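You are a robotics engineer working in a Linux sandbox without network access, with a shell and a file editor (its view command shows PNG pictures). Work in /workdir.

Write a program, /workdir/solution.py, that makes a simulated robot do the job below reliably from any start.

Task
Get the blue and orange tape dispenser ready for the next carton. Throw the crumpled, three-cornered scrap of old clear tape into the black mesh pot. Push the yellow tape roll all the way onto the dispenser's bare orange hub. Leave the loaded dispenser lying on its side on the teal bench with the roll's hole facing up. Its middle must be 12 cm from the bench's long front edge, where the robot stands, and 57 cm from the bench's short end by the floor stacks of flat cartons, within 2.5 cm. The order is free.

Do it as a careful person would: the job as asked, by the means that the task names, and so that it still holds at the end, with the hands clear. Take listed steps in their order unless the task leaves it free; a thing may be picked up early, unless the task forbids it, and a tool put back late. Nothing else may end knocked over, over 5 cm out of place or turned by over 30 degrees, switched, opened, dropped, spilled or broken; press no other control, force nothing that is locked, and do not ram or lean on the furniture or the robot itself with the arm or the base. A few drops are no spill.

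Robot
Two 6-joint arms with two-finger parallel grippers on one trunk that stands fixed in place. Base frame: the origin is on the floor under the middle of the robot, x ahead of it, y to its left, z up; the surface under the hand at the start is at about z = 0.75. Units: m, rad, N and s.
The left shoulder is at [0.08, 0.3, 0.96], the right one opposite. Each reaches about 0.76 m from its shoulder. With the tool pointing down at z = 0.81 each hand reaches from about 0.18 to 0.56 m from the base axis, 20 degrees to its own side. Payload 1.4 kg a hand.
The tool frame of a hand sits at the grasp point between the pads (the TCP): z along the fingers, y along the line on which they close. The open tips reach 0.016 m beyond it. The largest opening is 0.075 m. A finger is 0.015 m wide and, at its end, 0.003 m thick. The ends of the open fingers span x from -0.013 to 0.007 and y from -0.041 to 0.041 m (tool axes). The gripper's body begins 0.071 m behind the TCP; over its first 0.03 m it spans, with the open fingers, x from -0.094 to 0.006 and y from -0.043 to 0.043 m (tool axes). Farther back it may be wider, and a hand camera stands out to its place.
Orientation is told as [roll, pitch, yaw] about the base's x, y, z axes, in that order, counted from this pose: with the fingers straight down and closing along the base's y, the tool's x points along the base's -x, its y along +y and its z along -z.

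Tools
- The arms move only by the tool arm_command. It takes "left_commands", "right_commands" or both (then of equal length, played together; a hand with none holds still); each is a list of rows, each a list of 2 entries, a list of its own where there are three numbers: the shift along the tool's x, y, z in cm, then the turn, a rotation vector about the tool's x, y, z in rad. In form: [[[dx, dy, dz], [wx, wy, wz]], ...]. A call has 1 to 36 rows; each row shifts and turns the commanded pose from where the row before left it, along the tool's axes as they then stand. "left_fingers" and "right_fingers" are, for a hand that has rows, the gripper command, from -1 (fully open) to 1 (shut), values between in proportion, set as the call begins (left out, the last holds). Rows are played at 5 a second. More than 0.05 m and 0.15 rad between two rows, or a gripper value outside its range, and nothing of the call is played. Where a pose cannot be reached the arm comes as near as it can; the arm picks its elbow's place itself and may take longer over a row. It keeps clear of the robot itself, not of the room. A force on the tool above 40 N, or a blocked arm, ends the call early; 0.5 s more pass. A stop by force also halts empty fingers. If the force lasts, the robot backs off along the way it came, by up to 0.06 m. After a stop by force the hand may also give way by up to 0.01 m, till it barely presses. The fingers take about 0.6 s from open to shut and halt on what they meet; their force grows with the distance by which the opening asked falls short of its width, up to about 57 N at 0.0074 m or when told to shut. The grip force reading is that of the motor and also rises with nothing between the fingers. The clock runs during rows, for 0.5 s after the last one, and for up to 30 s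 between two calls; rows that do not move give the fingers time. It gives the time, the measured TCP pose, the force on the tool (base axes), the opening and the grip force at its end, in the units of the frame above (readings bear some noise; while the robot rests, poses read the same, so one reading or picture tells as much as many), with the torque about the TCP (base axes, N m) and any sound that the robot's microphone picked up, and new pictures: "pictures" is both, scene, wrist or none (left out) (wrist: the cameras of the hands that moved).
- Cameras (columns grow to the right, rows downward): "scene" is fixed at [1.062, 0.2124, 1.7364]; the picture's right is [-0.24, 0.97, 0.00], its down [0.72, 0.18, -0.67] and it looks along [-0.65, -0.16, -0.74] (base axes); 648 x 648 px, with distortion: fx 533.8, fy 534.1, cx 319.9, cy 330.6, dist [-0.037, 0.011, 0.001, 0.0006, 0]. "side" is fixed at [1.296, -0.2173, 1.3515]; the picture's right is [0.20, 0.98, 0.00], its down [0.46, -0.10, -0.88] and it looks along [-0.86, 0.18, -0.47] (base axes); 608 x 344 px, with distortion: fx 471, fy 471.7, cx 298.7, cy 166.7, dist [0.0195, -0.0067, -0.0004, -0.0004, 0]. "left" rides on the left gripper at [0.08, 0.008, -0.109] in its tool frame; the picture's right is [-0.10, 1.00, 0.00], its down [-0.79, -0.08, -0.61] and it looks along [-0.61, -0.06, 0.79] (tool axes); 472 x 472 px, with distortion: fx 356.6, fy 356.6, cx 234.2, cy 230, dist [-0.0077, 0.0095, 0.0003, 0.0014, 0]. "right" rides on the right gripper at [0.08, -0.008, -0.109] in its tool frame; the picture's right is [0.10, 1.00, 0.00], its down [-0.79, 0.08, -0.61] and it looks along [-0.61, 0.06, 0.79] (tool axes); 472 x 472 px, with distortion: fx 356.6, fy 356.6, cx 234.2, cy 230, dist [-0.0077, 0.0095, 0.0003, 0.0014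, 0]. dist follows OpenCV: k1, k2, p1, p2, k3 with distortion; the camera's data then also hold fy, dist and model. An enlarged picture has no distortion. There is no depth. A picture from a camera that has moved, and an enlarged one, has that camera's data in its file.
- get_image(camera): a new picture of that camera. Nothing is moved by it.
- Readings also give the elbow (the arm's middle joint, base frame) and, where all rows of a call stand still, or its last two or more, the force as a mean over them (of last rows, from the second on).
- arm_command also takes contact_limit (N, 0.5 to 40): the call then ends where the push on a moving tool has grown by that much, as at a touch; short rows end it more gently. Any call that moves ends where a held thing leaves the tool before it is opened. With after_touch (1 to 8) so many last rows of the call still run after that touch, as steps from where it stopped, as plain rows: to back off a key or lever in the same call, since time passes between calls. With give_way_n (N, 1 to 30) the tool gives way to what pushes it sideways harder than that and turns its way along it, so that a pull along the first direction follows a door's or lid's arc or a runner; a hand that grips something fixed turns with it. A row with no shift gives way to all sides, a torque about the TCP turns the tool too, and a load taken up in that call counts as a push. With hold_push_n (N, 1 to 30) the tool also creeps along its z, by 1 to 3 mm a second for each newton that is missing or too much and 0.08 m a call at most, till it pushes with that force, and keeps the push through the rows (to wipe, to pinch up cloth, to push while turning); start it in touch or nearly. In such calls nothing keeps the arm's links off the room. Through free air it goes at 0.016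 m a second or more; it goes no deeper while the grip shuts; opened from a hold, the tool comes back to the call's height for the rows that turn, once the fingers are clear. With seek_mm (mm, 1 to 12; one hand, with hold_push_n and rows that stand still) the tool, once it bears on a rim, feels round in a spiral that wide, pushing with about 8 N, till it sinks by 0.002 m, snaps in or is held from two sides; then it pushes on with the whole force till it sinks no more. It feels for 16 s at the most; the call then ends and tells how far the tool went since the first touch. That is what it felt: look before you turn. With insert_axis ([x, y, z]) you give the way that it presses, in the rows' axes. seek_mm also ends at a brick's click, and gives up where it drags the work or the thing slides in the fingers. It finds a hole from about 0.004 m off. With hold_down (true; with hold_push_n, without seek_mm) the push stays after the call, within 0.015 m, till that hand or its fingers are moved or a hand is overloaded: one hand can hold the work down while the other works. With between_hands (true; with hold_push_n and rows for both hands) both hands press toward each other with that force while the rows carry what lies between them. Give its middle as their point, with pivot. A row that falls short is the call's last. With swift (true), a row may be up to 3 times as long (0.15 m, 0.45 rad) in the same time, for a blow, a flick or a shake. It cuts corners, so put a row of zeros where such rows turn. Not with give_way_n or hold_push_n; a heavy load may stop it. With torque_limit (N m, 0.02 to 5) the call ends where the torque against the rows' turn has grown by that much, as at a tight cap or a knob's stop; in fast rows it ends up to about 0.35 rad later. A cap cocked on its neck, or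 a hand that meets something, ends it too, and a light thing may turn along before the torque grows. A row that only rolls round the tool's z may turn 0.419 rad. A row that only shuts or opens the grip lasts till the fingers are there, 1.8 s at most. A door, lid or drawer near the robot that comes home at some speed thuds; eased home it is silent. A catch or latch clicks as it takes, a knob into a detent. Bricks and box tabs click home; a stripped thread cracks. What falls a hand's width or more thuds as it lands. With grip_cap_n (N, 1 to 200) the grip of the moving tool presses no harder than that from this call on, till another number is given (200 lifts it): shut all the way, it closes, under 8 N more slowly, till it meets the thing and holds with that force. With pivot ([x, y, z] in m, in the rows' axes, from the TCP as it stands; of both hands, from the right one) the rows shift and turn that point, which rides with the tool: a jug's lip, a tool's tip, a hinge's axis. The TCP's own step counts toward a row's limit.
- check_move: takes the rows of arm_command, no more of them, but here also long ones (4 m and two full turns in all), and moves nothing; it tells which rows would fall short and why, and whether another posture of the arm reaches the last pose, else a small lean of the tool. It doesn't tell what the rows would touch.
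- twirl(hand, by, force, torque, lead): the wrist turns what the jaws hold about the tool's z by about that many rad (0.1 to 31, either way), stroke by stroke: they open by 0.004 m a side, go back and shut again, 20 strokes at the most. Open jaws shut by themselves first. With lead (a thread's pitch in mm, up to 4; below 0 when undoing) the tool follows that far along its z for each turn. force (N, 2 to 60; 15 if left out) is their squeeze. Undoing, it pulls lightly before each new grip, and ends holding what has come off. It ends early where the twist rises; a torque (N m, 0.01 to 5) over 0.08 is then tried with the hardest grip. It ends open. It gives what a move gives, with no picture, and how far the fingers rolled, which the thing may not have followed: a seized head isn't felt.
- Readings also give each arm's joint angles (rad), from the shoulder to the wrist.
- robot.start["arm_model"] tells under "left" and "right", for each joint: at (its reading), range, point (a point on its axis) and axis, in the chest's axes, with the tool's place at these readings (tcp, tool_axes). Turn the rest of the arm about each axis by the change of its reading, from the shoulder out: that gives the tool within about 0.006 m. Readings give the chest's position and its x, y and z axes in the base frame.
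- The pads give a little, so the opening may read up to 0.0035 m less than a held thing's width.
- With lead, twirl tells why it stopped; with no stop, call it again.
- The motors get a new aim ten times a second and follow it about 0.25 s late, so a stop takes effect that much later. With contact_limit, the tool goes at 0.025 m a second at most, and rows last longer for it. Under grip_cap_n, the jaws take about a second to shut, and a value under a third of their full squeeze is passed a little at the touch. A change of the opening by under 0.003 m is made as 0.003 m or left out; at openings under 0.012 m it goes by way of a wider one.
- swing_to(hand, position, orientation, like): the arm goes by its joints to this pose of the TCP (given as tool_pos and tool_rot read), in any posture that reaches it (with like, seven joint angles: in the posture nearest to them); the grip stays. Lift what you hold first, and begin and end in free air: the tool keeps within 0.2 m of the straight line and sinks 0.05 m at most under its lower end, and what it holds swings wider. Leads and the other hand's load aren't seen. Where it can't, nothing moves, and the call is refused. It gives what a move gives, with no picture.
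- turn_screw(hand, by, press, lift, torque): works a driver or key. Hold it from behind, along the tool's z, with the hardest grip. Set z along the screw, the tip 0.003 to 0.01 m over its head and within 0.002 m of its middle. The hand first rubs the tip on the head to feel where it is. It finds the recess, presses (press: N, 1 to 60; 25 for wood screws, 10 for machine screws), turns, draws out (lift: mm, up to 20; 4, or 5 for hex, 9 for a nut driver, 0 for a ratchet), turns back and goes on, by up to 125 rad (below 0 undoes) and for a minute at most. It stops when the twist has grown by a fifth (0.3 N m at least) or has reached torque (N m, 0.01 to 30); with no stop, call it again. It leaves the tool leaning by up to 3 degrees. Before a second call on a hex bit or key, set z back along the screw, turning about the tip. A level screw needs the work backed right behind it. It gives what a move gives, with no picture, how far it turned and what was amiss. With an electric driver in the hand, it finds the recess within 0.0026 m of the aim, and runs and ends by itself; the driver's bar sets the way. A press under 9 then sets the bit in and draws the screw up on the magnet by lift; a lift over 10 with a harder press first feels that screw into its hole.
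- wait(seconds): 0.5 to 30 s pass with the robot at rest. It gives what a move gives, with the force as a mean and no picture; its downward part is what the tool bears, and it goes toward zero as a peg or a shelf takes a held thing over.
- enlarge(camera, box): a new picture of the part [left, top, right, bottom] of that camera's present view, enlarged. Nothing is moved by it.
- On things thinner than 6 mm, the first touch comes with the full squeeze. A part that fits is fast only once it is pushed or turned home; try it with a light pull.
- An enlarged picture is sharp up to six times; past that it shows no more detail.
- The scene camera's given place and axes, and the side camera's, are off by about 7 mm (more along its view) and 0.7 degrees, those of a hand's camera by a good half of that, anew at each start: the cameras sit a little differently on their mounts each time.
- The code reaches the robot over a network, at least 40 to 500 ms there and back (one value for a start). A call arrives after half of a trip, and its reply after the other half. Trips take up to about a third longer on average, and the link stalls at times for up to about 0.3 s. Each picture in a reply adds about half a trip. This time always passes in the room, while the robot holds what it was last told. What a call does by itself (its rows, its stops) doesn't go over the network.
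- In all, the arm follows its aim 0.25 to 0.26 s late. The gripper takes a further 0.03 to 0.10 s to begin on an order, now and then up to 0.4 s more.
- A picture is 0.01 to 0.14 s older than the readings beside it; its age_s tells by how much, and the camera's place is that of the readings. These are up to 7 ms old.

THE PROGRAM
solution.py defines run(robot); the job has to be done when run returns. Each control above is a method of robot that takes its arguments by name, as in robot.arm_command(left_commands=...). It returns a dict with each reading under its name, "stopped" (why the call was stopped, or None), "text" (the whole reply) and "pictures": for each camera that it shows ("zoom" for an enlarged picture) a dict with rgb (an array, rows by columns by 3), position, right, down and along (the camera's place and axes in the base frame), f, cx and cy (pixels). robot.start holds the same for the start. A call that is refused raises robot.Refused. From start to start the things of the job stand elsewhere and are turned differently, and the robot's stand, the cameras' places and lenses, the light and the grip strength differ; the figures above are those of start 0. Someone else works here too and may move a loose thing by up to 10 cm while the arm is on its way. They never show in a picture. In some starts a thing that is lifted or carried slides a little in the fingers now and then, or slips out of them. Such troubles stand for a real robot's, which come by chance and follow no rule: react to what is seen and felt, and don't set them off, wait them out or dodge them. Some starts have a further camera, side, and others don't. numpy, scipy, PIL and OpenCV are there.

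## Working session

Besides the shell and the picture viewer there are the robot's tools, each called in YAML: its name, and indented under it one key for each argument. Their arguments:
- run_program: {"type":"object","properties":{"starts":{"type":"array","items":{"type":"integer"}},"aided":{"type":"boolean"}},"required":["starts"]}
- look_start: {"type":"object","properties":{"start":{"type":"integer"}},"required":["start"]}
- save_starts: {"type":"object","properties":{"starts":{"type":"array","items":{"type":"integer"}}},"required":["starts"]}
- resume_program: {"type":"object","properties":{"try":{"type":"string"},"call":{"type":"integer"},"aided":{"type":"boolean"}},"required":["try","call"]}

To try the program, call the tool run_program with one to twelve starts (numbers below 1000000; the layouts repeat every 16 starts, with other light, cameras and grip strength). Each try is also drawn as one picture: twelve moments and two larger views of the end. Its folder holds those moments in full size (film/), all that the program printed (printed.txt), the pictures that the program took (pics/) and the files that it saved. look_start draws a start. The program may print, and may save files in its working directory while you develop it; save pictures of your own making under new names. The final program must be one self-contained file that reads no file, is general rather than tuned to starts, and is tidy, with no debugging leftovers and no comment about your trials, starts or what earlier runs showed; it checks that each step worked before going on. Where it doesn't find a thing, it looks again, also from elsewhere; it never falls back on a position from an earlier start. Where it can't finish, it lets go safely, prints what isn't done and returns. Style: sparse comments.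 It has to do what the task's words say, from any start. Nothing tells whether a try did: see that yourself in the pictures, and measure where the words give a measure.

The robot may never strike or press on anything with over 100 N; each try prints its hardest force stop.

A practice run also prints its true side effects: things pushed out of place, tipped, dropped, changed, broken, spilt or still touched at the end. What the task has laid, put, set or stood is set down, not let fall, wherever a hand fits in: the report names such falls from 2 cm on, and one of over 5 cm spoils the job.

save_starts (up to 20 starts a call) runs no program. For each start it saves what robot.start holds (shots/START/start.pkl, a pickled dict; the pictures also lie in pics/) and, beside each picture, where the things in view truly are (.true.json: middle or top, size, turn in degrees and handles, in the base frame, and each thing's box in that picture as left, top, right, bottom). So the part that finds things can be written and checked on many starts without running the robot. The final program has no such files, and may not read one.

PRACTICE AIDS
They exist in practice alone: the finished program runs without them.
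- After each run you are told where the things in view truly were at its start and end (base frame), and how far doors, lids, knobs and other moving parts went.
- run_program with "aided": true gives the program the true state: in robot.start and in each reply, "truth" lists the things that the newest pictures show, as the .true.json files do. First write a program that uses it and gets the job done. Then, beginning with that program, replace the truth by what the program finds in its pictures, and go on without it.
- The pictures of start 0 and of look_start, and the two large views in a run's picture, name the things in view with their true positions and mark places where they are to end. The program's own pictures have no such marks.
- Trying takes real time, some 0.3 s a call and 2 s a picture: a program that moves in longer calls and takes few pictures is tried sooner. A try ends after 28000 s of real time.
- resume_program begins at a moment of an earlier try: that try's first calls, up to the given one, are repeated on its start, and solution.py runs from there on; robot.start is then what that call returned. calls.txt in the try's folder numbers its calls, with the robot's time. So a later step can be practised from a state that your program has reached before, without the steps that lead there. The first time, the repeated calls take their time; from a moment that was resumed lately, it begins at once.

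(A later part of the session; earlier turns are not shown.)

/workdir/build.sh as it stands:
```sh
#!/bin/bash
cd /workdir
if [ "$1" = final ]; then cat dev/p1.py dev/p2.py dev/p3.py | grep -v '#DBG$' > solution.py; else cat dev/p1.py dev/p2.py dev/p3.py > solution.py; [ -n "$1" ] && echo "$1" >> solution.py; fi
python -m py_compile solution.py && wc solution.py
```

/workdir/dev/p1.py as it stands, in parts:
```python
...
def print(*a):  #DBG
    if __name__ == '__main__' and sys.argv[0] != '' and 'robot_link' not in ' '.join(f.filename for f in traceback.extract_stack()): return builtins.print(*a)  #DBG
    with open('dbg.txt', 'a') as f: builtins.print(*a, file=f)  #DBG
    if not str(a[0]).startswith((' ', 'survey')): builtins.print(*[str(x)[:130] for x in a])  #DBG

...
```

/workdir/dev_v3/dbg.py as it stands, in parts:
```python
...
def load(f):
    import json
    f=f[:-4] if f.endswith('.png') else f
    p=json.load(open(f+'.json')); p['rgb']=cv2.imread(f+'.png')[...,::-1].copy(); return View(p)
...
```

```bash
cd /workdir; grep -v "^     ring\|^     pot\|^     scrap\|^     yaw\|^     in pot" runs/023_start234/dbg.txt | sed -n '/STEP load_roll/,$p' | cut -c1-190 | head -150
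```

```text
STEP load_roll
  plan the roll 0.44 ['left', 1.0] [-10, -10] [(9, np.float64(0.0)), (9, np.float64(0.0))]
   move left 111.0 [0.3605 0.0937 0.8619] miss [ 0.2 -0.5 -0.7] [-0.3 -0.1 -0. ] f [1.3, 0.0, 2.5] op 0.0395
     sighted off [-1.5 -6.  -1.7]
   move left 113.7 [0.438  0.202  0.8967] miss [-0.7 -0.2 -1. ] [ 0.1  0.1 -0. ] f [-6.1, 2.7, -1.7] op 0.0395
     sighted off [-5.2 -0.4 -4.8]
   move left 115.4 [0.4413 0.2    0.8343] miss [-1.  -0.4  0.7] [-0.   0.  -0.1] f [-0.7, 0.1, 1.8] op 0.0395
     sighted off [-0.  -1.3  1.1]
   move left 117.2 [0.4456 0.1987 0.7933] miss [-2.6  0.7 -1.9] [ 0.1  0.4 -0.1] f [-2.4, 0.7, 1.7] op 0.0395
   grip left 118.9 0 -> 0.012 51.2 [0.4457 0.198  0.7936] 
     held [0.4439 0.1549 0.7973] [0.1 0.8] 0.51 in tool [ -5.8 -42.9  -2.9]
   move left 121.0 [0.4444 0.1982 0.8626] miss [-1.2  0.2 -0.7] [ 0.1  0.4 -0. ] f [0.0, 1.1, -3.1] op 0.0119
     held [0.4425 0.1551 0.8664] [0.3 0.8] 0.5 in tool [ -5.8 -42.8  -3. ]
the left hand was stopped: stopped in row 9 (left hand): the held thing left the tool; the commanded pose is now the measured one
   grip left 125.8 0.03 -> 0.03 0.1 [0.3934 0.0642 0.8661] 
   move left 129.5 [0.2182 0.4891 0.957 ] miss [-1.7 -0.9 -3. ] [ 0.3  0.3 -0. ] f [-2.9, -3.6, -2.5] op 0.03
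survey 129.5 78.4
   move left 134.9 [0.3846 0.0505 0.9902] miss [-0.4  0.5 -1.4] [ 0.1  0.3 -0. ] f [-7.0, 6.9, -5.3] op 0.03
   move left 138.4 [0.2184 0.4914 0.9584] miss [-1.5  1.4 -1.6] [-0.   0.2 -0. ] f [-2.3, -4.0, -2.4] op 0.03
  scene: roll (array([0.3984, 0.0398, 0.8502]), array([-0.03 ,  0.213,  0.977])) hub [0.3579 0.0505 0.7938] 124 loaded False pot [ 0.4808 -0.2316  0.848 ] scrap None binned True off [3.1 7.7
STEP lay_roll
  plan the fallen roll 0.59 ['left', 1.0] [-23, -23] [(12, np.float64(-0.19)), (0, np.float64(0.0))]
   move left 142.2 [0.4081 0.1018 0.9372] miss [ 0.5 -0.2 -1.1] [0.1 0.2 0.3] f [-7.7, 3.7, -2.1] op 0.04
     sighted off [-2.2 -0.1 -0.9]
   move left 143.9 [0.4079 0.0903 0.8779] miss [ 0.7  1.2 -0.8] [0.3 0.1 0.3] f [-2.4, 1.4, 1.6] op 0.04
     sighted off [ 0.5  0.1 -0.7]
   move left 145.8 [0.4088 0.0815 0.8387] miss [-0.1  0.9 -0.2] [ 0.1 -0.   0.3] f [0.7, 0.4, 1.1] op 0.04
   grip left 147.4 0 -> 0.0123 51.3 [0.4082 0.0813 0.8375] 
     held [0.3997 0.0404 0.8493] [-0.2 13.6] 0.58 in tool [ -8.5 -42.5  -3.2]
   move left 150.0 [0.4052 0.0837 0.8878] miss [-0.   1.4 -0.2] [-0.2  0.3  0.3] f [-0.2, 0.5, -1.1] op 0.0122
     held [0.3972 0.0411 0.8891] [ 0.2 -0.5] 0.62 in tool [ -8.7 -42.4  -2.5]
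   move left 153.5 [0.4577 0.2011 0.8164] miss [-1.6  2.6  0. ] [ 0.3  0.1 -0.2] f [-6.3, 1.2, -0.2] op 0.0122
     held [0.4493 0.1586 0.8178] [ 0.2 -0.4] 0.58 in tool [ -8.7 -42.4  -2.4]
   move left 155.1 [0.4579 0.1988 0.795 ] miss [-1.4  0.2 -1.3] [-0.   0.2 -0.2] f [-0.7, 0.7, 1.8] op 0.0122
   grip left 156.8 0.032 -> 0.0322 0.0 [0.4579 0.1986 0.7951] 
   move left 158.4 [0.457  0.2006 0.8239] miss [-0.8  1.8 -1.1] [0.2 0.4 0.1] f [-0.9, -0.6, -1.8] op 0.0322
     left behind [-0.1  1.   1. ]
   move left 162.3 [0.2196 0.4912 0.958 ] miss [-0.3  1.2 -2. ] [-0.1  0.4 -0.1] f [-2.8, -4.0, -1.1] op 0.0322
survey 162.3 78.4
  scene: roll (array([0.4548, 0.1574, 0.7998]), array([-0.002,  0.001,  1.   ])) hub [0.3579 0.0496 0.7938] 122 loaded False pot [ 0.4808 -0.2316  0.848 ] scrap None binned True off [2.2 6.3
STEP load_roll
  plan the roll 0.53 ['left', 1.0] [-26, -26] [(9, np.float64(0.0)), (9, np.float64(0.0))]
   move left 168.1 [0.3721 0.0908 0.8624] miss [-0.4 -0.1 -0.2] [0.1 0.1 0. ] f [-2.6, 2.2, 0.9] op 0.0402
     sighted off [-1.2 -6.1 -2. ]
   move left 171.0 [0.4548 0.2061 0.8976] miss [-1.1  0.9  0. ] [ 0.3  0.1 -0.2] f [-2.8, -1.0, 0.1] op 0.0402
     sighted off [-4.4  0.4 -3.2]
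   move left 172.6 [0.458  0.2028 0.8369] miss [-1.6  1.1  1.9] [ 0.2 -0.1 -0.4] f [0.0, -0.2, 2.8] op 0.0402
     sighted off [-0.8 -2.7 -0.3]
   move left 174.5 [0.4601 0.1977 0.7909] miss [-4.   1.3 -4.3] [0.2 1.  0.2] f [-1.4, 0.1, 1.8] op 0.0402
   grip left 176.2 0 -> 0.0127 50.8 [0.4598 0.1978 0.79  ] 
     held [0.4495 0.1557 0.7974] [0.4 0.6] 0.48 in tool [ -9.9 -42.4  -6. ]
   move left 179.7 [0.4593 0.1984 0.857 ] miss [-0.6  0.5 -2.5] [ 0.3  0.7 -0.3] f [-0.7, 0.2, -4.1] op 0.0127
     held [0.4488 0.1566 0.8646] [0.1 0.7] 0.5 in tool [-10.  -42.1  -6.3]
the left hand was stopped: stopped in row 9 (left hand): the held thing left the tool; the commanded pose is now the measured one
   grip left 184.4 0.03 -> 0.03 0.1 [0.3977 0.058  0.8618] 
   move left 188.1 [0.2189 0.4907 0.9599] miss [-1.   0.7 -0.1] [ 0.1  0.2 -0.3] f [-2.2, -4.8, -1.8] op 0.03
survey 188.1 78.4
   move left 196.3 [0.3958 0.0535 0.9916] miss [-0.6 -0.1 -0. ] [0.2 0.2 0.2] f [-7.9, 6.2, -5.0] op 0.03
   move left 201.2 [0.2212 0.4915 0.9609] miss [1.3 1.5 0.9] [ 0.3  0.  -0.3] f [-1.4, -1.8, -0.3] op 0.03
  scene: roll (array([0.4109, 0.0452, 0.819 ]), array([0.656, 0.144, 0.741])) hub [0.3579 0.0496 0.7938] 122 loaded False pot [ 0.4808 -0.2316  0.848 ] scrap None binned True off [2.2 6.3]
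STEP lay_roll
  plan the fallen roll 4.02 ['left', -1.0] [-64, -67] [(52, np.float64(-0.66)), (43, np.float64(0.0))]
   move left 207.5 [0.4    0.1112 0.9059] miss [-1.3  2.1 -0.7] [0.3 0.1 0. ] f [-1.5, 0.4, 0.5] op 0.04
     sighted off [-5.1 -1.7 -1.4]
   move left 209.2 [0.379  0.0639 0.8631] miss [-2.2  1.  -4.8] [0.6 0.3 0.1] f [5.1, -0.6, -0.6] op 0.04
     sighted off [ 3.  -1.2  0.8]
   move left 211.0 [0.3735 0.0334 0.8431] miss [-0.9  1.5 -0.8] [0.3 0.2 0.2] f [0.7, 0.5, 0.5] op 0.04
   grip left 212.7 0 -> 0.0123 51.1 [0.3728 0.0329 0.8435] 
     held [0.4067 0.0435 0.8184] [36.6 10.3] 0.56 in tool [-7.  42.9 -0.7]
the left hand was stopped: stopped in row 6 (left hand): the held thing left the tool; the commanded pose is now the measured one
   grip left 216.8 0.03 -> 0.03 0.0 [0.3731 0.0312 0.8855] 
   move left 220.7 [0.2226 0.4885 0.9602] miss [ 2.7 -1.5  0.2] [-0.4  0.1 -0.3] f [-4.1, -4.4, -2.7] op 0.03
survey 220.7 78.4
   move left 228.8 [0.3844 0.058  0.9927] miss [-0.9 -1.   1.1] [-0.   0.1  0.1] f [-4.9, 5.2, -3.2] op 0.03
   move left 233.9 [0.2193 0.4899 0.9587] miss [-0.6 -0.1 -1.3] [-0.2 -0.1 -0.3] f [-3.8, -3.8, -2.2] op 0.03
  scene: roll (array([0.3962, 0.0498, 0.8189]), array([0.643, 0.233, 0.729])) hub [0.3549 0.0385 0.7938] 116 loaded False pot [ 0.4808 -0.2316  0.848 ] scrap None binned True off [-3.3 -5.9]
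STEP lay_roll
  plan the fallen roll 3.11 ['left', -1.0] [-37, -45] [(39, np.float64(-0.62)), (29, np.float64(0.0))]
   move left 240.3 [0.3971 0.0822 0.9251] miss [-1.2  0.3  2. ] [ 0.2 -0.3 -0.2] f [-8.1, 3.1, -2.0] op 0.04
     sighted off [-4.5 -0.5 -1. ]
   move left 241.9 [0.3762 0.0476 0.8719] miss [-0.9 -0.1 -3.4] [ 0.4 -0.  -0.1] f [-2.9, 2.7, 1.4] op 0.04
     sighted off [ 2.3 -1.8 -0.2]
   move left 243.8 [0.3684 0.0236 0.8437] miss [ 0.1  0.2 -0.3] [ 0.3 -0.3 -0.1] f [0.1, 0.2, 1.9] op 0.04
   grip left 245.5 0 -> 0.0115 50.8 [0.3684 0.0233 0.8438] 
     held [0.3951 0.0467 0.8177] [36.6 13.3] 0.57 in tool [-6.9 43.5 -0.2]
   move left 249.1 [0.3576 0.0217 0.8723] miss [-1.3  0.7 -2.1] [ 0.2  0.2 -0.2] f [-2.3, 1.9, -2.7] op 0.0114
     held [0.3923 0.048  0.8761] [ 0.2 -0.1] 0.54 in tool [-7.  43.2 -0.7]
   move left 252.3 [0.4188 0.1305 0.8138] miss [-1.3 -0.5 -0.3] [ 0.1 -0.1 -0.2] f [0.1, -0.8, 0.9] op 0.0113
     held [0.4539 0.1569 0.8141] [ 1.6 -1.7] 0.59 in tool [-5.4 43.5  2.7]
   move left 254.0 [0.418  0.1305 0.797 ] miss [-1.8 -0.4 -0.6] [ 0.1  0.3 -0. ] f [-0.5, -0.3, 3.8] op 0.0113
   grip left 255.6 0.032 -> 0.0323 0.2 [0.4182 0.1308 0.7972] 
   move left 257.3 [0.4178 0.1295 0.8268] miss [-0.2 -0.9 -0.1] [-0.   0.  -0.2] f [-1.1, 1.0, -3.0] op 0.0323
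     left behind [ 0.1 -0.7  1.6]
   move left 261.7 [0.2185 0.4881 0.9607] miss [-1.4 -1.9  0.7] [-0.3  0.3 -0.1] f [-1.5, -4.1, -3.9] op 0.0323
survey 261.7 78.4
  scene: roll (array([0.4564, 0.1598, 0.8001]), array([-0.001,  0.001,  1.   ])) hub [0.351  0.0382 0.7938] 116 loaded False pot [ 0.4808 -0.2316  0.848 ] scrap None binned True off [-7.2 -6
STEP load_roll
  plan the roll 0.62 ['left', 1.0] [-18, -18] [(0, np.float64(0.0)), (0, np.float64(0.0))]
   move left 267.6 [0.3602 0.079  0.8644] miss [ 0.8 -2.1  1.6] [-0.  -0.1 -0.1] f [-0.1, 1.3, 1.8] op 0.0403
     sighted off [-1.7 -6.2 -1.7]
   move left 270.5 [0.4656 0.2037 0.8998] miss [0.8 0.9 0.7] [ 0.3 -0.3 -0.1] f [2.1, -1.5, 2.6] op 0.0403
     sighted off [-5.1  0.1 -3.2]
   move left 272.2 [0.4597 0.2022 0.8357] miss [-0.  -0.7 -0.2] [-0.1 -0.3 -0.3] f [4.8, -1.3, 1.7] op 0.0403
     sighted off [-1.2 -1.8 -0.6]
   move left 274.1 [0.4591 0.201  0.7959] miss [ 0.6 -0.1  0.7] [-0.  -0.1 -0.3] f [0.3, 0.4, 2.2] op 0.0403
   grip left 275.8 0 -> 0.0128 50.6 [0.4574 0.2004 0.7948] 
     held [0.4515 0.1579 0.7972] [0.5 0.4] 0.58 in tool [ -7.1 -42.3  -2.4]
   move left 277.8 [0.4566 0.2004 0.8617] miss [-0.8  0.  -3. ] [ 0.1  0.4 -0.1] f [0.7, 2.0, -3.0] op 0.0128
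     held [0.4505 0.1577 0.8645] [0.5 0.3] 0.59 in tool [ -7.3 -42.5  -2.8]
   move left 280.7 [0.3843 0.047  0.8635] miss [ 0.1 -0.  -0.2] [-0.   0.1 -0.2] f [-4.8, 4.2, -2.3] op 0.0128
     held [0.3782 0.0046 0.8658] [0.2 0.1] 0.61 in tool [ -7.2 -42.2  -2.6]
     past the roll [-0.1  0.5  1.4] [0.42, 0.42, 0.1, 0.15, 0.42]
   move left 284.1 [0.3658 0.0836 0.8462] miss [ 1.4 -0.9 -0.4] [ 0.1 -0.4 -0.1] f [-8.4, 4.3, -1.0] op 0.0124
     held [0.3595 0.0421 0.8544] [9.1 6.8] 0.58 in tool [ -6.3 -42.2  -2.7]
   move left 288.5 [0.3553 0.073  0.8246] miss [-0.2 -0.8  0.9] [ 0.2  0.3 -0.2] f [1.8, -1.1, 0.3] op 0.012
     held [0.3477 0.0305 0.8259] [ 2.8 -0.5] 0.61 in tool [ -6.  -42.8  -2.1]
     roll bottom [ -3.8  -1.5 -15.6] 2.8 hub inside 0.175
   move left 290.1 [0.3532 0.0749 0.8098] miss [-2.1  1.9 -4.2] [0.3 0.4 0.2] f [-3.9, 4.2, -0.1] op 0.012
   grip left 291.7 0.032 -> 0.032 0.1 [0.3524 0.0755 0.8104] 
   move left 293.4 [0.355  0.0757 0.8391] miss [ 1.8  0.8 -0.7] [0.2 0.3 0.1] f [-2.6, 1.9, -1.7] op 0.032
     left behind [-1.6 -0.9 -5.4]
  plan the roll on its hub 0.24 ['left', [0.53, 0.848, 0.0]] [58] [(0, np.float64(0.0))]
   move left 297.5 [0.3622 0.0524 0.8959] miss [-0.3 -1.1  1.1] [-0.  -0.4 -0.4] f [0.8, -0.2, 2.1] op 0.0727
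     sighted off [-4.2 -1.5 -5.9]
   move left 299.4 [0.3581 0.0524 0.8313] miss [-0.2  0.4 -0.7] [ 0.  -0.1 -0.2] f [0.9, 0.1, 1.8] op 0.0727
   move left 300.9 [0.358  0.0505 0.8212] miss [-0.3 -1.5  4.3] [-0.3  0.1  0.2] f [-1.5, 1.4, 4.2] op 0.0726
the left hand was stopped: stopped in row 11 (left hand): the force on the tool passed its limit at 40 N (the readings are from after the stop); the commanded pose is now the measured one
   move left 305.3 [0.3553 0.0546 0.8835] miss [-3.   2.6 -5.5] [ 0.9  0.4 -0.4] f [0.3, 0.2, -1.8] op 0.0727
     sighted off [-1.3 -0.3 -0.5]
     seat 11.6 0.62 1.1 22 snap
   move left 308.9 [0.2176 0.4897 0.9641] miss [-2.3 -0.3  4.1] [1.1 0.1 0.3] f [-2.9, -4.6, -2.1] op 0.0727
survey 308.9 78.4
  scene: roll (array([0.3466, 0.036 , 0.8066]), array([0.001, 0.006, 1.   ])) hub [0.3466 0.036  0.7938] 122 loaded True pot [ 0.4808 -0.2316  0.848 ] scrap None binned True off [-9.  -7.3]
Done.
```

```bash
cd /workdir; grep -v "^     ring\|^     pot\|^     yaw\|^     in pot" runs/023_start229/dbg.txt | sed -n '/STEP bin_scrap/,/STEP place/p' | cut -c1-220 | head -40; python - <<'E'
import pickle
L=pickle.load(open(f'runs/023_start229/log.pkl','rb'))
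for r in L[23:29]:
    print(r.get('time'), r.get('right_tool_pos'), r.get('right_ft_force'), r.get('right_opening'), r.get('stopped'))
print(L[26]['text'])
E
for d in runs/023*; do grep -A1 "push right\|push left" $d/dbg.txt | head -2 | tr '\n' ' ' | cut -c1-220; echo; done
```

```text
STEP bin_scrap
  plan the scrap 1.83 ['right', -0.4, 0.0] [47] [(23, np.float64(0.0))]
   move right 50.1 [ 0.2661 -0.1867  0.8686] miss [-1.1  1.2  0.2] [ 0.1  0.  -0. ] f [-0.2, 0.0, 1.8] op 0.0422
     scrap 0.99 [-15.   2.   0.] 0
   move right 52.0 [ 0.2283 -0.21    0.7926] miss [-2.1 -0.8 -0.2] [-0.   0.1 -0.1] f [0.1, 0.0, 2.6] op 0.0422
     scrap 0.88 [-5.  0.  0.] 0
   move right 54.4 [ 0.2144 -0.2188  0.7673] miss [-3.5 -1.7  3.3] [-0.4  0.5 -0. ] f [-1.3, -0.3, 6.6] op 0.0422
   push right 56.2 [ 0.2166 -0.2181  0.7662] f [-1.0, 0.0, 10.5]
   grip right 59.3 0 -> 0.0155 10.4 [ 0.2143 -0.2194  0.7697] stopped in row 1 (right hand): the force on the tool passed its limit at 40 N (the readings are from after the stop); the commanded pose is now the measured o
   move right 61.0 [ 0.2315 -0.2039  0.8007] miss [ 3.   1.8 -3.2] [ 0.6 -0.8 -0. ] f [1.7, -0.3, -1.5] op 0.0144
   move right 64.0 [ 0.3642 -0.1978  0.9416] miss [ 0.8  0.5 -1.4] [ 0.5 -0.9  0.1] f [-8.1, -2.8, -3.4] op 0.0144
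   move right 65.9 [ 0.3526 -0.2497  0.9274] miss [-1.1  0.2 -0.6] [ 0.6 -0.9 -0. ] f [1.9, 0.9, 1.6] op 0.0144
   move right 67.5 [ 0.3534 -0.2489  0.869 ] miss [-0.4  1.1 -3. ] [ 0.5 -0.7 -0. ] f [-0.1, 0.2, 3.1] op 0.0144
   grip right 69.3 0.0324 -> 0.0322 0.0 [ 0.3533 -0.249   0.8683] 
   move right 72.0 [ 0.3624 -0.1986  0.9429] miss [-1.  -0.3 -0.1] [ 0.5 -1.  -0.1] f [-6.4, -3.3, -2.9] op 0.0322
   move right 74.5 [ 0.2177 -0.491   0.9549] miss [-2.3 -1.  -5.1] [ 0.6 -0.2 -0.2] f [-2.6, 5.5, -2.6] op 0.0322
survey 25.9 74.5
     scrap 0.58 [ 0.4506 -0.2508  0.755 ] 102
     scrap 0.8 [ 0.2906 -0.2808  0.755 ] 42
  scene: roll (array([0.3958, 0.1923, 0.7986]), array([-0.002,  0.002,  1.   ])) hub [0.4888 0.0574 0.7938] 124 loaded False pot [ 0.3746 -0.2488  0.848 ] scrap None binned True off [186.2 -18.4]
STEP place_dispenser
52.0 [0.2347, -0.1935, 0.7855] [0.1, 0.0, 2.6] 0.0422 None
54.4 [0.2211, -0.2024, 0.76] [-1.3, -0.3, 6.6] 0.0422 None
56.2 [0.2234, -0.2017, 0.759] [-1.0, 0.0, 10.5] 0.0418 None
59.3 [0.221, -0.2031, 0.7623] [-1.2, -0.3, 0.4] 0.0155 stopped in row 1 (right hand): the force on the tool passed its limit at 40 N (the readings are from after the stop); the commanded pose is now the measured one
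61.0 [0.2378, -0.1872, 0.7939] [1.7, -0.3, -1.5] 0.0144 None
64.0 [0.3758, -0.1813, 0.9427] [-8.1, -2.8, -3.4] 0.0144 None
time: 59.3
left_tool_pos: [0.2194, 0.489, 0.9602]
left_tool_rot: [0.0, 0.005, 0.873]
left_ft_force: [-0.4, 0.4, 0.2]
left_mean force: [-1.87, -3.2, -1.65]
left_wrist_torque: [-0.02, -0.04, -0.01]
left_opening: 0.0751
left_gripper_force: 0.0
left_joint angles: [-0.871, 0.08, 0.0, 1.82, 1.244, 1.571, 0.002]
left_elbow: [0.0868, 0.331, 1.2231]
right_tool_pos: [0.221, -0.2031, 0.7623]
right_tool_rot: [-0.002, 0.332, 0.782]
right_ft_force: [-1.2, -0.3, 0.4]
right_mean force: [1.28, 0.89, 9.87]
right_wrist_torque: [-0.1, 0.03, -0.07]
right_opening: 0.0155
right_gripper_force: 10.4
right_joint angles: [0.623, 0.567, 0.0, 2.21, 0.693, 1.625, -0.148]
right_elbow: [0.1911, -0.2049, 1.1831]
right joints allow a turn about the tool's z of: [2.269, -1.222]
chest position: [-0.0, 0.0, 0.96]
chest axes: [[1.0, 0.0, 0.0], [0.0, 1.0, 0.0], [0.0, 0.0, 1.0]]
stops so far: 1, the hardest at 40 N
stopped in row 1 (right hand): the force on the tool passed its limit at 40 N (the readings are from after the stop); the commanded pose is now the measured one
   push right 55.8 [ 0.3354 -0.0963  0.7666] f [1.4, 0.7, 9.1]    grip right 60.0 0 -> 0.0175 9.5 [ 0.3357 -0.0974  0.7665]  

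   push right 55.6 [ 0.3773 -0.0468  0.767 ] f [0.9, 1.0, 9.6]    grip right 59.2 0 -> 0.0183 11.8 [ 0.3771 -0.0465  0.767 ]  

   push right 62.5 [ 0.3248 -0.0501  0.7666] f [1.5, 0.9, 9.6]    grip right 67.0 0 -> 0.0176 9.0 [ 0.3249 -0.0491  0.7666]  

   push right 58.8 [ 0.4158 -0.0065  0.7686] f [0.3, 1.5, 10.4]    grip right 62.7 0 -> 0.0185 10.9 [ 0.4166 -0.0072  0.7686]  

   push right 63.8 [0.2943 0.0071 0.7641] f [0.5, 1.0, 10.3]    grip right 68.2 0 -> 0.0164 11.8 [0.2938 0.0071 0.7643]  

   push right 56.2 [ 0.2166 -0.2181  0.7662] f [-1.0, 0.0, 10.5]    grip right 59.3 0 -> 0.0155 10.4 [ 0.2143 -0.2194  0.7697] stopped in row 1 (right hand): the force on the tool passed its limit at 40 N (the readings a

   push right 58.9 [ 0.3509 -0.265   0.7679] f [2.6, 0.4, 10.1]    grip right 62.6 0 -> 0.0152 12.4 [ 0.3431 -0.2578  0.766 ]  

   push right 56.5 [ 0.3731 -0.2447  0.7691] f [2.2, 0.2, 8.9]    grip right 60.7 0 -> 0.0156 11.7 [ 0.3683 -0.239   0.7676]  

   push right 70.8 [ 0.2866 -0.0019  0.7657] f [-0.4, -0.8, 8.4]    grip right 75.8 0 -> 0.0181 9.2 [ 0.2868 -0.0004  0.7658]  

   push right 55.5 [ 0.3758 -0.1098  0.7692] f [1.9, 1.7, 9.4]    grip right 59.1 0 -> 0.0146 10.2 [ 0.3648 -0.1137  0.7675]  

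   push right 57.5 [ 0.3686 -0.0744  0.7678] f [-0.9, -1.2, 8.9]    grip right 61.8 0 -> 0.0176 10.1 [ 0.3686 -0.0744  0.7676]  

   push right 59.1 [ 0.4369 -0.1536  0.7698] f [-1.0, -0.2, 8.0]    grip right 63.2 0 -> 0.0164 11.3 [ 0.4378 -0.1457  0.7683]  
```

```bash
cd /workdir; cat dev/e8.py; cat ends.py; cp -r dev dev_v4; cat > dev/e10.py <<'E'


class Exp(Job):
    def undone(self, within=0.025):
        left = super().undone(within)
        if not self.seated:
            left = [l for l in left if 'its place' not in l[0]]
        return left
Job = Exp
E
./build.sh; cat dev/e10.py >> solution.py
```

```text
class Exp(Job):
    def true(self, tag):
        r = self.robot.get_image(camera='scene')
        T = {t['name']: t for t in r.get('truth') or [] if 'centre' in t}
        print(' TRUTH', tag, {k: (T[k]['centre'], T[k].get('yaw'), T[k].get('tilt')) for k in ('new tape roll', 'tape hub') if k in T})

    def drop(self, off):
        scene = self.scene
        def aim_roll(arm, held, R, hub):
            arm.move(ring_pose(held, R, hub + off + HOVER * UP), speed=0.1)
            arm.unload(); self.rest = None
            arm.grip(0.04)
            self.robot.wait(seconds=1)
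            raise Retry('dropped')
        self.aim_roll = aim_roll
        self.attempt('drop', self.load_roll); self.tries.clear()
        for arm in self.arms: arm.shunned = []
        del self.aim_roll

    def work(self):
        self.park(); self.level_eyes(); self.find_goal(); self.survey(); self.calibrate()
        self.attempt('a', self.place_dispenser); self.survey()
        rng = np.random.default_rng(int(1e6 * self.goal[0]) % 1000)
        for k in range(3):
            r, a = rng.uniform(0.015, 0.085), rng.uniform(0, np.pi) if k != 1 else rng.uniform(-np.pi, np.pi)
            print('DROP', round(1000 * r), round(np.degrees(a)))
            self.drop(r * heading(a)); self.survey(); self.true('dropped')
            for _ in range(2):
                if self.scene.roll_astray:
                    self.attempt('lay', self.lay_roll); self.survey(); self.true('laid')
            if not self.scene.roll or self.scene.roll_astray or self.scene.loaded:
                print('STUCK'); return
Job = Exp
import sys,glob,cv2,numpy as np,re
for f in 'p1 p2 p3 dbg'.split(): exec(open(f'dev/{f}.py').read())
print=builtins.print
ims=[]
for d in sorted(glob.glob(f'runs/{sys.argv[1]}_start*'),key=lambda d:int(d.split('start')[1])):
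    zs=sorted(glob.glob(d+'/pics/*zoom.png'))
    vs=[load(z) for z in zs[-2:]]; v=max(vs,key=lambda v:v.pos[2]-v.pos[0])
    M=np.array(true_start(int(d.split('start')[1])%16)['teal bench mat']['top'])
    c=M+[0,-0.18,0.03]; dd=unit(c-v.pos); r=unit(np.cross(dd,UP)); u=np.cross(dd,r)
    P=c+np.linspace(-0.27,0.27,400)[None,:,None]*r+np.linspace(-0.15,0.15,222)[:,None,None]*u
    im=np.uint8(v.sample(P,0.00135)[0]).copy()
    t=open(d+'/dbg.txt').read()
    seat=re.findall(r'seat (\S+)',t); off=re.findall(r'off (\[.*\])\n',''.join(l for l in open(d+'/dbg.txt') if 'scene:' in l))
    cv2.putText(im,f"{d.split('start')[1]} seat {seat[-1:]} off {off[-1:]}",(3,12),0,0.42,(255,255,0),1); ims.append(im)
    print(d.split('_')[1],'pot',re.findall(r'pot (0\.\d+) \[[^\]]*0\.\]',t),'in',[int(x) for x in re.findall(r'in pot (\d+)',t) if x!='0'][:4],'bottom',re.findall(r'roll bottom \[(.*)\] (\S+) hub inside (\S{,4})',t),'left',[x.split()[-1] for x in re.findall(r'left behind \[?([^\]\n]*)',t)],'seat',re.findall(r'seat (\S+ \S+)',t))
sheet('v/a.png',ims,4)
 1423  9343 71310 solution.py
```

run_program:
  starts: [224,225,226,227,229,232]

```text
start 224: the program ran to its end; ended at 182 s after 81 calls; force stops 0; side effects: none; picture: runs/024_start224/film.png
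truly, at the start (base frame, m): crumpled tape scrap middle [0.361, -0.091, 0.755], turned -90.0 degrees; pen pot top [0.519, -0.156, 0.754], turned -122.0 degrees; tape hub middle [0.506, 0.025, 0.773], turned to -0.1 degrees (shut 0.0, open 360.0); tape dispenser middle [0.517, 0.0, 0.78], turned 118.0 degrees; teal bench mat top [0.43, 0.07, 0.75], turned -90.0 degrees; marker pen middle [0.5, 0.4, 0.759], turned -90.0 degrees; new tape roll middle [0.45, 0.15, 0.774], turned -90.0 degrees; pen pot middle [0.519, -0.156, 0.799], turned -122.0 degrees; sleeve offcut middle [0.605, -0.41, 0.751], turned -90.0 degrees; sleeve offcut middle [0.63, -0.339, 0.747], turned -90.0 degrees; sleeve offcut middle [0.632, -0.348, 0.75], turned -89.0 degrees; sleeve offcut middle [0.635, -0.296, 0.747], turned -90.0 degrees; sleeve offcut middle [0.649, -0.395, 0.747], turned -90.0 degrees; sleeve offcut middle [0.671, -0.294, 0.747], turned -90.0 degrees; tape brake middle [0.465, 0.003, 0.78], turned to -0.0 degrees (shut 0.0, open 7.0); sleeve offcut middle [0.663, -0.156, 0.745], turned -90.0 degrees
truly, at the end (base frame, m): crumpled tape scrap middle [0.514, -0.148, 0.774], turned 148.0 degrees; pen pot top [0.519, -0.156, 0.754], turned -122.0 degrees; tape hub middle [0.357, 0.033, 0.773], turned to -22.8 degrees (shut 0.0, open 360.0); tape dispenser middle [0.377, 0.015, 0.78], turned 143.0 degrees; teal bench mat top [0.43, 0.07, 0.75], turned -90.0 degrees; marker pen middle [0.5, 0.4, 0.759], turned -90.0 degrees; sleeve offcut middle [0.605, -0.41, 0.751], turned -90.0 degrees
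truly, parts that move: tape hub turns from 0 (shut) to 360 (open) degrees: -0.1 at the start, -22.8 to -0.1 on the way, -22.8 at the end; tape brake turns from 0 (shut) to 7 (open) degrees: -0 at the start, -0 to -0 on the way, -0 at the end; pressure roller turns from 0 (shut) to 360 (open) degrees: 0 at the start, -0.1 to 0.1 on the way, -0.1 at the end
STEP bin_scrap
STEP load_roll
the left hand cannot reach [0.536 0.042 0.867]
STEP load_roll
STEP place_dispenser
Done.

start 225: the program ran to its end; ended at 238 s after 104 calls; force stops 0; side effects: none; picture: runs/024_start225/film.png
truly, at the start (base frame, m): crumpled tape scrap middle [0.384, -0.057, 0.755], turned -164.0 degrees; pen pot top [0.43, -0.284, 0.754], turned 39.0 degrees; tape hub middle [0.517, 0.01, 0.773], turned to -0.1 degrees (shut 0.0, open 360.0); tape dispenser middle [0.528, -0.015, 0.78], turned 118.0 degrees; teal bench mat top [0.43, 0.07, 0.75], turned -90.0 degrees; pen pot middle [0.43, -0.284, 0.799], turned 39.0 degrees; marker pen middle [0.5, 0.4, 0.759], turned -90.0 degrees; new tape roll middle [0.45, 0.15, 0.774], turned -90.0 degrees; sleeve offcut middle [0.605, -0.41, 0.751], turned -90.0 degrees; sleeve offcut middle [0.63, -0.339, 0.747], turned -90.0 degrees; sleeve offcut middle [0.632, -0.348, 0.75], turned -89.0 degrees; sleeve offcut middle [0.635, -0.296, 0.747], turned -90.0 degrees; sleeve offcut middle [0.649, -0.395, 0.747], turned -90.0 degrees; sleeve offcut middle [0.671, -0.294, 0.747], turned -90.0 degrees; sleeve snippet middle [0.608, 0.486, 0.751], turned -90.0 degrees; tape brake middle [0.476, -0.012, 0.78], turned to -0.0 degrees (shut 0.0, open 7.0)
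truly, at the end (base frame, m): crumpled tape scrap middle [0.429, -0.285, 0.781], turned 111.0 degrees; pen pot top [0.43, -0.284, 0.754], turned 39.0 degrees; tape hub middle [0.361, 0.036, 0.773], turned to 3.9 degrees (shut 0.0, open 360.0); tape dispenser middle [0.374, 0.013, 0.78], turned 123.0 degrees; teal bench mat top [0.43, 0.07, 0.75], turned -90.0 degrees; pen pot middle [0.43, -0.284, 0.799], turned 39.0 degrees; marker pen middle [0.5, 0.4, 0.759], turned -90.0 degrees; sleeve snippet middle [0.608, 0.486, 0.751], turned -90.0 degrees
truly, parts that move: tape hub turns from 0 (shut) to 360 (open) degrees: -0.1 at the start, -0.1 to 4.7 on the way, 3.9 at the end; tape brake turns from 0 (shut) to 7 (open) degrees: -0 at the start, -0 to -0 on the way, -0 at the end; pressure roller turns from 0 (shut) to 360 (open) degrees: 0 at the start, -0.2 to 0 on the way, -0.2 at the end
STEP bin_scrap
STEP load_roll
the left hand was stopped: stopped in row 6 (left hand): the held thing left the tool; the commanded pose is now the measured one
STEP load_roll
the hub is not where it was seen
STEP load_roll
the left hand cannot reach [0.547 0.041 0.868]
STEP load_roll
STEP place_dispenser
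Done.

start 226: the program ran to its end; ended at 228 s after 91 calls; force stops 0; side effects: none; picture: runs/024_start226/film.png
truly, at the start (base frame, m): crumpled tape scrap middle [0.327, -0.034, 0.755], turned 10.0 degrees; pen pot top [0.526, -0.232, 0.754], turned 61.0 degrees; tape hub middle [0.513, -0.012, 0.773], turned to -0.1 degrees (shut 0.0, open 360.0); tape dispenser middle [0.524, -0.037, 0.78], turned 118.0 degrees; teal bench mat top [0.43, 0.07, 0.75], turned -90.0 degrees; pen pot middle [0.526, -0.232, 0.799], turned 61.0 degrees; marker pen middle [0.5, 0.4, 0.759], turned -90.0 degrees; new tape roll middle [0.45, 0.15, 0.774], turned -90.0 degrees; sleeve offcut middle [0.605, -0.41, 0.751], turned -90.0 degrees; sleeve offcut middle [0.63, -0.339, 0.747], turned -90.0 degrees; sleeve offcut middle [0.632, -0.348, 0.75], turned -89.0 degrees; sleeve offcut middle [0.635, -0.296, 0.747], turned -90.0 degrees; tape brake middle [0.472, -0.034, 0.78], turned to -0.0 degrees (shut 0.0, open 7.0); sleeve offcut middle [0.649, -0.395, 0.747], turned -90.0 degrees; sleeve offcut middle [0.671, -0.294, 0.747], turned -90.0 degrees; sleeve snippet middle [0.608, 0.486, 0.751], turned -90.0 degrees
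truly, at the end (base frame, m): crumpled tape scrap middle [0.525, -0.231, 0.772], turned -173.0 degrees; pen pot top [0.526, -0.232, 0.754], turned 61.0 degrees; tape hub middle [0.356, 0.038, 0.773], turned to -0.7 degrees (shut 0.0, open 360.0); tape dispenser middle [0.368, 0.014, 0.78], turned 122.0 degrees; teal bench mat top [0.43, 0.07, 0.75], turned -90.0 degrees; marker pen middle [0.5, 0.4, 0.759], turned -90.0 degrees; pen pot middle [0.526, -0.232, 0.799], turned 61.0 degrees; sleeve snippet middle [0.608, 0.486, 0.751], turned -90.0 degrees; sleeve offcut middle [0.605, -0.41, 0.751], turned -90.0 degrees
truly, parts that move: tape hub turns from 0 (shut) to 360 (open) degrees: -0.1 at the start, -2.5 to -0.1 on the way, -0.7 at the end; tape brake turns from 0 (shut) to 7 (open) degrees: -0 at the start, -0 to -0 on the way, -0 at the end; pressure roller turns from 0 (shut) to 360 (open) degrees: 0 at the start, 0 to 0.1 on the way, -0 at the end
STEP bin_scrap
STEP load_roll
the left hand was stopped: stopped in row 5 (left hand): the held thing left the tool; the commanded pose is now the measured one
STEP load_roll
the left hand cannot reach [ 0.55  -0.004  0.866]
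STEP load_roll
STEP place_dispenser
Done.

start 227: the program ran to its end; ended at 164 s after 69 calls; force stops 0; side effects: none; picture: runs/024_start227/film.png
truly, at the start (base frame, m): crumpled tape scrap middle [0.406, -0.015, 0.755], turned 144.0 degrees; pen pot top [0.519, -0.251, 0.754], turned 152.0 degrees; tape hub middle [0.561, 0.072, 0.773], turned to -0.1 degrees (shut 0.0, open 360.0); tape dispenser middle [0.572, 0.047, 0.78], turned 118.0 degrees; teal bench mat top [0.48, 0.12, 0.75], turned -90.0 degrees; pen pot middle [0.519, -0.251, 0.799], turned 152.0 degrees; new tape roll middle [0.5, 0.2, 0.774], turned -90.0 degrees; marker pen middle [0.55, 0.45, 0.759], turned -90.0 degrees; sleeve offcut middle [0.655, -0.36, 0.751], turned -90.0 degrees; tape brake middle [0.52, 0.05, 0.78], turned to -0.0 degrees (shut 0.0, open 7.0); sleeve offcut middle [0.68, -0.289, 0.747], turned -90.0 degrees; sleeve offcut middle [0.682, -0.298, 0.75], turned -89.0 degrees; sleeve offcut middle [0.685, -0.246, 0.747], turned -90.0 degrees; sleeve offcut middle [0.699, -0.345, 0.747], turned -90.0 degrees; sleeve offcut middle [0.721, -0.244, 0.747], turned -90.0 degrees; pressure roller middle [0.627, 0.019, 0.78], turned to 0.0 degrees (shut 0.0, open 360.0)
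truly, at the end (base frame, m): crumpled tape scrap middle [0.519, -0.253, 0.781], turned 142.0 degrees; pen pot top [0.519, -0.251, 0.754], turned 152.0 degrees; tape hub middle [0.406, 0.09, 0.773], turned to -13.0 degrees (shut 0.0, open 360.0); tape dispenser middle [0.425, 0.071, 0.78], turned 138.0 degrees; teal bench mat top [0.48, 0.12, 0.75], turned -90.0 degrees; marker pen middle [0.55, 0.45, 0.759], turned -90.0 degrees; pen pot middle [0.519, -0.251, 0.799], turned 152.0 degrees
truly, parts that move: tape hub turns from 0 (shut) to 360 (open) degrees: -0.1 at the start, -13 to -0.1 on the way, -13 at the end; tape brake turns from 0 (shut) to 7 (open) degrees: -0 at the start, -0 to -0 on the way, -0 at the end; pressure roller turns from 0 (shut) to 360 (open) degrees: 0 at the start, 0 to 0.2 on the way, 0.1 at the end
STEP bin_scrap
STEP load_roll
STEP place_dispenser
Done.

start 229: the program ran to its end; ended at 210 s after 92 calls; force stops 0; side effects: none; picture: runs/024_start229/film.png
truly, at the start (base frame, m): crumpled tape scrap middle [0.243, -0.209, 0.755], turned -67.0 degrees; pen pot top [0.374, -0.239, 0.754], turned 117.0 degrees; tape hub middle [0.491, 0.065, 0.773], turned to -0.0 degrees (shut 0.0, open 360.0); tape dispenser middle [0.503, 0.041, 0.78], turned 120.0 degrees; teal bench mat top [0.38, 0.12, 0.75], turned -90.0 degrees; pen pot middle [0.374, -0.239, 0.799], turned 117.0 degrees; new tape roll middle [0.4, 0.2, 0.774], turned -90.0 degrees; marker pen middle [0.45, 0.45, 0.759], turned -90.0 degrees; sleeve offcut middle [0.555, -0.36, 0.751], turned -90.0 degrees; sleeve offcut middle [0.582, -0.298, 0.75], turned -89.0 degrees; sleeve offcut middle [0.58, -0.289, 0.747], turned -90.0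 degrees; sleeve offcut middle [0.585, -0.246, 0.747], turned -90.0 degrees; sleeve offcut middle [0.599, -0.345, 0.747], turned -90.0 degrees; sleeve offcut middle [0.621, -0.244, 0.747], turned -90.0 degrees; tape brake middle [0.452, 0.041, 0.78], turned to -0.0 degrees (shut 0.0, open 7.0); sleeve snippet middle [0.558, 0.536, 0.751], turned -90.0 degrees
truly, at the end (base frame, m): crumpled tape scrap middle [0.377, -0.244, 0.774], turned -30.0 degrees; pen pot top [0.374, -0.239, 0.754], turned 117.0 degrees; tape hub middle [0.304, 0.077, 0.773], turned to -5.2 degrees (shut 0.0, open 360.0); tape dispenser middle [0.318, 0.054, 0.78], turned 126.0 degrees; teal bench mat top [0.38, 0.12, 0.75], turned -90.0 degrees; marker pen middle [0.45, 0.45, 0.759], turned -90.0 degrees; pen pot middle [0.374, -0.239, 0.799], turned 117.0 degrees; sleeve offcut middle [0.555, -0.36, 0.751], turned -90.0 degrees; sleeve snippet middle [0.558, 0.536, 0.751], turned -90.0 degrees; sleeve offcut middle [0.599, -0.345, 0.747], turned -90.0 degrees; sleeve offcut middle [0.582, -0.298, 0.75], turned -89.0 degrees; sleeve offcut middle [0.58, -0.289, 0.747], turned -90.0 degrees
truly, parts that move: tape hub turns from 0 (shut) to 360 (open) degrees: -0 at the start, -5.6 to -0 on the way, -5.2 at the end; tape brake turns from 0 (shut) to 7 (open) degrees: -0 at the start, -0 to -0 on the way, -0 at the end; pressure roller turns from 0 (shut) to 360 (open) degrees: 0 at the start, -0.1 to 0 on the way, -0 at the end
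STEP bin_scrap
STEP load_roll
the left hand cannot reach [0.522 0.076 0.867]
STEP load_roll
the left hand cannot reach [0.514 0.084 0.869]
the left hand was stopped: stopped in row 4 (left hand): the held thing left the tool; the commanded pose is now the measured one
STEP load_roll
STEP place_dispenser
Done.

start 232: the program ran to its end; ended at 303 s after 103 calls; force stops 0; side effects: none; picture: runs/024_start232/film.png
truly, at the start (base frame, m): crumpled tape scrap middle [0.289, -0.009, 0.755], turned 146.0 degrees; pen pot top [0.457, -0.248, 0.754], turned 166.0 degrees; tape hub middle [0.514, 0.028, 0.773], turned to -0.1 degrees (shut 0.0, open 360.0); tape dispenser middle [0.525, 0.003, 0.78], turned 118.0 degrees; teal bench mat top [0.43, 0.12, 0.75], turned -90.0 degrees; pen pot middle [0.457, -0.248, 0.799], turned 166.0 degrees; new tape roll middle [0.45, 0.2, 0.774], turned -90.0 degrees; marker pen middle [0.5, 0.45, 0.759], turned -90.0 degrees; sleeve offcut middle [0.605, -0.36, 0.751], turned -90.0 degrees; sleeve offcut middle [0.632, -0.298, 0.75], turned -89.0 degrees; sleeve offcut middle [0.63, -0.289, 0.747], turned -90.0 degrees; sleeve offcut middle [0.635, -0.246, 0.747], turned -90.0 degrees; sleeve offcut middle [0.649, -0.345, 0.747], turned -90.0 degrees; sleeve offcut middle [0.671, -0.244, 0.747], turned -90.0 degrees; tape brake middle [0.473, 0.006, 0.78], turned to -0.0 degrees (shut 0.0, open 7.0); pressure roller middle [0.58, -0.025, 0.78], turned to 0.0 degrees (shut 0.0, open 360.0)
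truly, at the end (base frame, m): crumpled tape scrap middle [0.455, -0.249, 0.781], turned 63.0 degrees; pen pot top [0.457, -0.248, 0.754], turned 166.0 degrees; tape hub middle [0.355, 0.08, 0.773], turned to 2.0 degrees (shut 0.0, open 360.0); tape dispenser middle [0.368, 0.056, 0.78], turned 122.0 degrees; teal bench mat top [0.43, 0.12, 0.75], turned -90.0 degrees; marker pen middle [0.5, 0.45, 0.759], turned -90.0 degrees; pen pot middle [0.457, -0.248, 0.799], turned 166.0 degrees; sleeve offcut middle [0.605, -0.36, 0.751], turned -90.0 degrees
truly, parts that move: tape hub turns from 0 (shut) to 360 (open) degrees: -0.1 at the start, -0.1 to 2.5 on the way, 2 at the end; tape brake turns from 0 (shut) to 7 (open) degrees: -0 at the start, -0 to -0 on the way, -0 at the end; pressure roller turns from 0 (shut) to 360 (open) degrees: 0 at the start, 0 to 0.6 on the way, 0.6 at the end
STEP bin_scrap
STEP load_roll
the left hand cannot reach [0.545 0.052 0.87 ]
STEP load_roll
the left hand cannot reach [0.553 0.042 0.87 ]
STEP load_roll
the left hand cannot reach [0.539 0.06  0.87 ]
STEP load_roll
STEP place_dispenser
Done.
```

```bash
cd /workdir; for s in 225 226 229; do echo == $s; grep -v "^     ring\|^     pot\|^     scrap\|^     yaw\|^     in pot" runs/024_start$s/dbg.txt | sed -n '/STEP load_roll/,/STEP place/p' | grep -B7 -A1 "left the tool\|not where" | cut -c1-170; grep "plan the roll " runs/024_start$s/dbg.txt; done
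```

```text
== 225
   move left 87.2 [0.4118 0.2062 0.8851] miss [ 0.1 -1.1 -0.1] [-0.1 -0.  -0.1] f [0.7, -1.1, 2.8] op 0.04
     sighted off [-1.  -0.3 -1.8]
   move left 88.8 [0.4355 0.2018 0.8287] miss [-0.7  1.  -0.8] [ 0.1  0.2 -0. ] f [-4.0, 1.2, 0.3] op 0.04
     sighted off [-0.   0.1  1.1]
   move left 90.5 [0.4509 0.1962 0.7935] miss [-2.1 -0.6 -1. ] [ 0.   0.2 -0.2] f [-3.3, 0.7, 1.1] op 0.04
   grip left 92.3 0 -> 0.0115 57.5 [0.4528 0.1961 0.7938] 
     held [0.4461 0.1531 0.7997] [0.4 1.4] 0.55 in tool [ -5.9 -43.4  -3.6]
the left hand was stopped: stopped in row 6 (left hand): the held thing left the tool; the commanded pose is now the measured one
   grip left 96.0 0.03 -> 0.03 0.1 [0.4537 0.1962 0.8668] 
--
   grip left 114.3 0 -> 0.0116 58.1 [0.455  0.2475 0.7929] 
     held [0.4481 0.2047 0.7989] [0.  0.7] 0.55 in tool [ -5.7 -43.2  -3.9]
   move left 116.2 [0.4535 0.2476 0.8639] miss [-1.5  0.1 -1.7] [ 0.3  0.4 -0. ] f [-2.1, 0.9, -4.2] op 0.0116
     held [0.4466 0.2044 0.8693] [0.1 0.5] 0.52 in tool [ -5.6 -43.6  -3.5]
   move left 119.6 [0.556  0.0325 0.8652] miss [-0.2  0.6  0.6] [-0.1  0.   0.2] f [-10.1, 7.3, -3.3] op 0.0116
     held [ 0.5491 -0.0106  0.8703] [ 0.  -0.1] 0.53 in tool [ -5.4 -43.5  -3.6]
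     past the roll [ 1.9 -1.4  1.3] [0.18, 0.18, 0.18, 0.18, 0.18]
the hub is not where it was seen
   move left 123.6 [0.4551 0.2467 0.8627] miss [-2.1 -0.8 -1.7] [ 0.   0.3 -0. ] f [4.2, -2.5, -2.1] op 0.0115
  plan the roll 1.16 ['left', 1.0] [-14, -14] [(26, np.float64(0.0)), (26, np.float64(0.0))]
  plan the roll 1.16 ['left', 1.0] [-14, -14] [(26, np.float64(0.0)), (26, np.float64(0.0))]
  plan the roll 1.28 ['left', 1.0] [1, 1] [(17, np.float64(0.0)), (17, np.float64(0.0))]
  plan the roll 1.31 ['left', 1.0] [-28, -28] [(26, np.float64(0.0)), (26, np.float64(0.0))]
  plan the roll on its hub 2.59 ['left', [-0.653, 0.758, 0.0]] [-49] [(23, np.float64(0.0))]
== 226
   move left 96.7 [0.4095 0.2032 0.8864] miss [-0.   0.4  0. ] [0.2 0.1 0.2] f [-0.7, -0.8, 2.2] op 0.0399
     sighted off [ 1.2  0.9 -1.7]
   move left 98.5 [0.4349 0.1981 0.8303] miss [-1.2  0.6 -0.3] [ 0.5  0.1 -0.1] f [-7.0, 1.0, 2.2] op 0.0399
     sighted off [-0.8 -0.2 -0.2]
   move left 100.6 [0.451  0.1947 0.7941] miss [-1.1  1.5 -0.4] [ 0.3  0.2 -0.1] f [-3.6, 0.7, 0.9] op 0.0399
   grip left 102.7 0 -> 0.0115 52.1 [0.4531 0.1934 0.7942] 
     held [0.4483 0.1501 0.7985] [-0.   0.6] 0.58 in tool [ -6.9 -43.3  -1.5]
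the left hand was stopped: stopped in row 5 (left hand): the held thing left the tool; the commanded pose is now the measured one
   grip left 107.1 0.03 -> 0.03 0.1 [0.4562 0.1923 0.851 ] 
  plan the roll 1.17 ['left', 1.0] [-14, -14] [(26, np.float64(0.0)), (26, np.float64(0.0))]
  plan the roll 1.29 ['left', 1.0] [-28, -28] [(26, np.float64(0.0)), (26, np.float64(0.0))]
  plan the roll 1.33 ['left', 1.0] [1, 1] [(26, np.float64(0.0)), (26, np.float64(0.0))]
  plan the roll on its hub 2.63 ['left', [-0.653, 0.758, 0.0]] [-49] [(23, np.float64(0.0))]
== 229
     sighted off [0.2 0.2 1. ]
   move left 112.7 [0.3885 0.2382 0.7973] miss [-0.9  0.6  0.3] [0.  0.  0.2] f [-0.2, -0.6, 1.6] op 0.0403
   grip left 114.3 0 -> 0.0118 50.3 [0.3881 0.2378 0.797 ] 
     held [0.3993 0.1956 0.7998] [0.2 0.8] 0.6 in tool [ -7.9 -43.   -1.6]
   move left 116.3 [0.387  0.2378 0.8685] miss [-1.1 -0.  -1.1] [-0.   0.2  0.1] f [-0.2, 0.0, -6.1] op 0.0118
     held [0.3981 0.1956 0.8709] [0.4 0.8] 0.6 in tool [ -7.9 -42.9  -1.3]
the left hand cannot reach [0.514 0.084 0.869]
the left hand was stopped: stopped in row 4 (left hand): the held thing left the tool; the commanded pose is now the measured one
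   grip left 120.0 0.03 -> 0.03 0.1 [0.3879 0.2373 0.8431] 
  plan the roll 0.77 ['left', 1.0] [-10, -10] [(9, np.float64(0.0)), (9, np.float64(0.0))]
  plan the roll 0.83 ['left', 1.0] [5, 5] [(9, np.float64(0.0)), (9, np.float64(0.0))]
  plan the roll 0.91 ['left', 1.0] [-24, -24] [(17, np.float64(0.0)), (17, np.float64(0.0))]
  plan the roll on its hub 1.49 ['left', [0.119, 0.993, 0.0]] [83] [(0, np.float64(0.0))]
```

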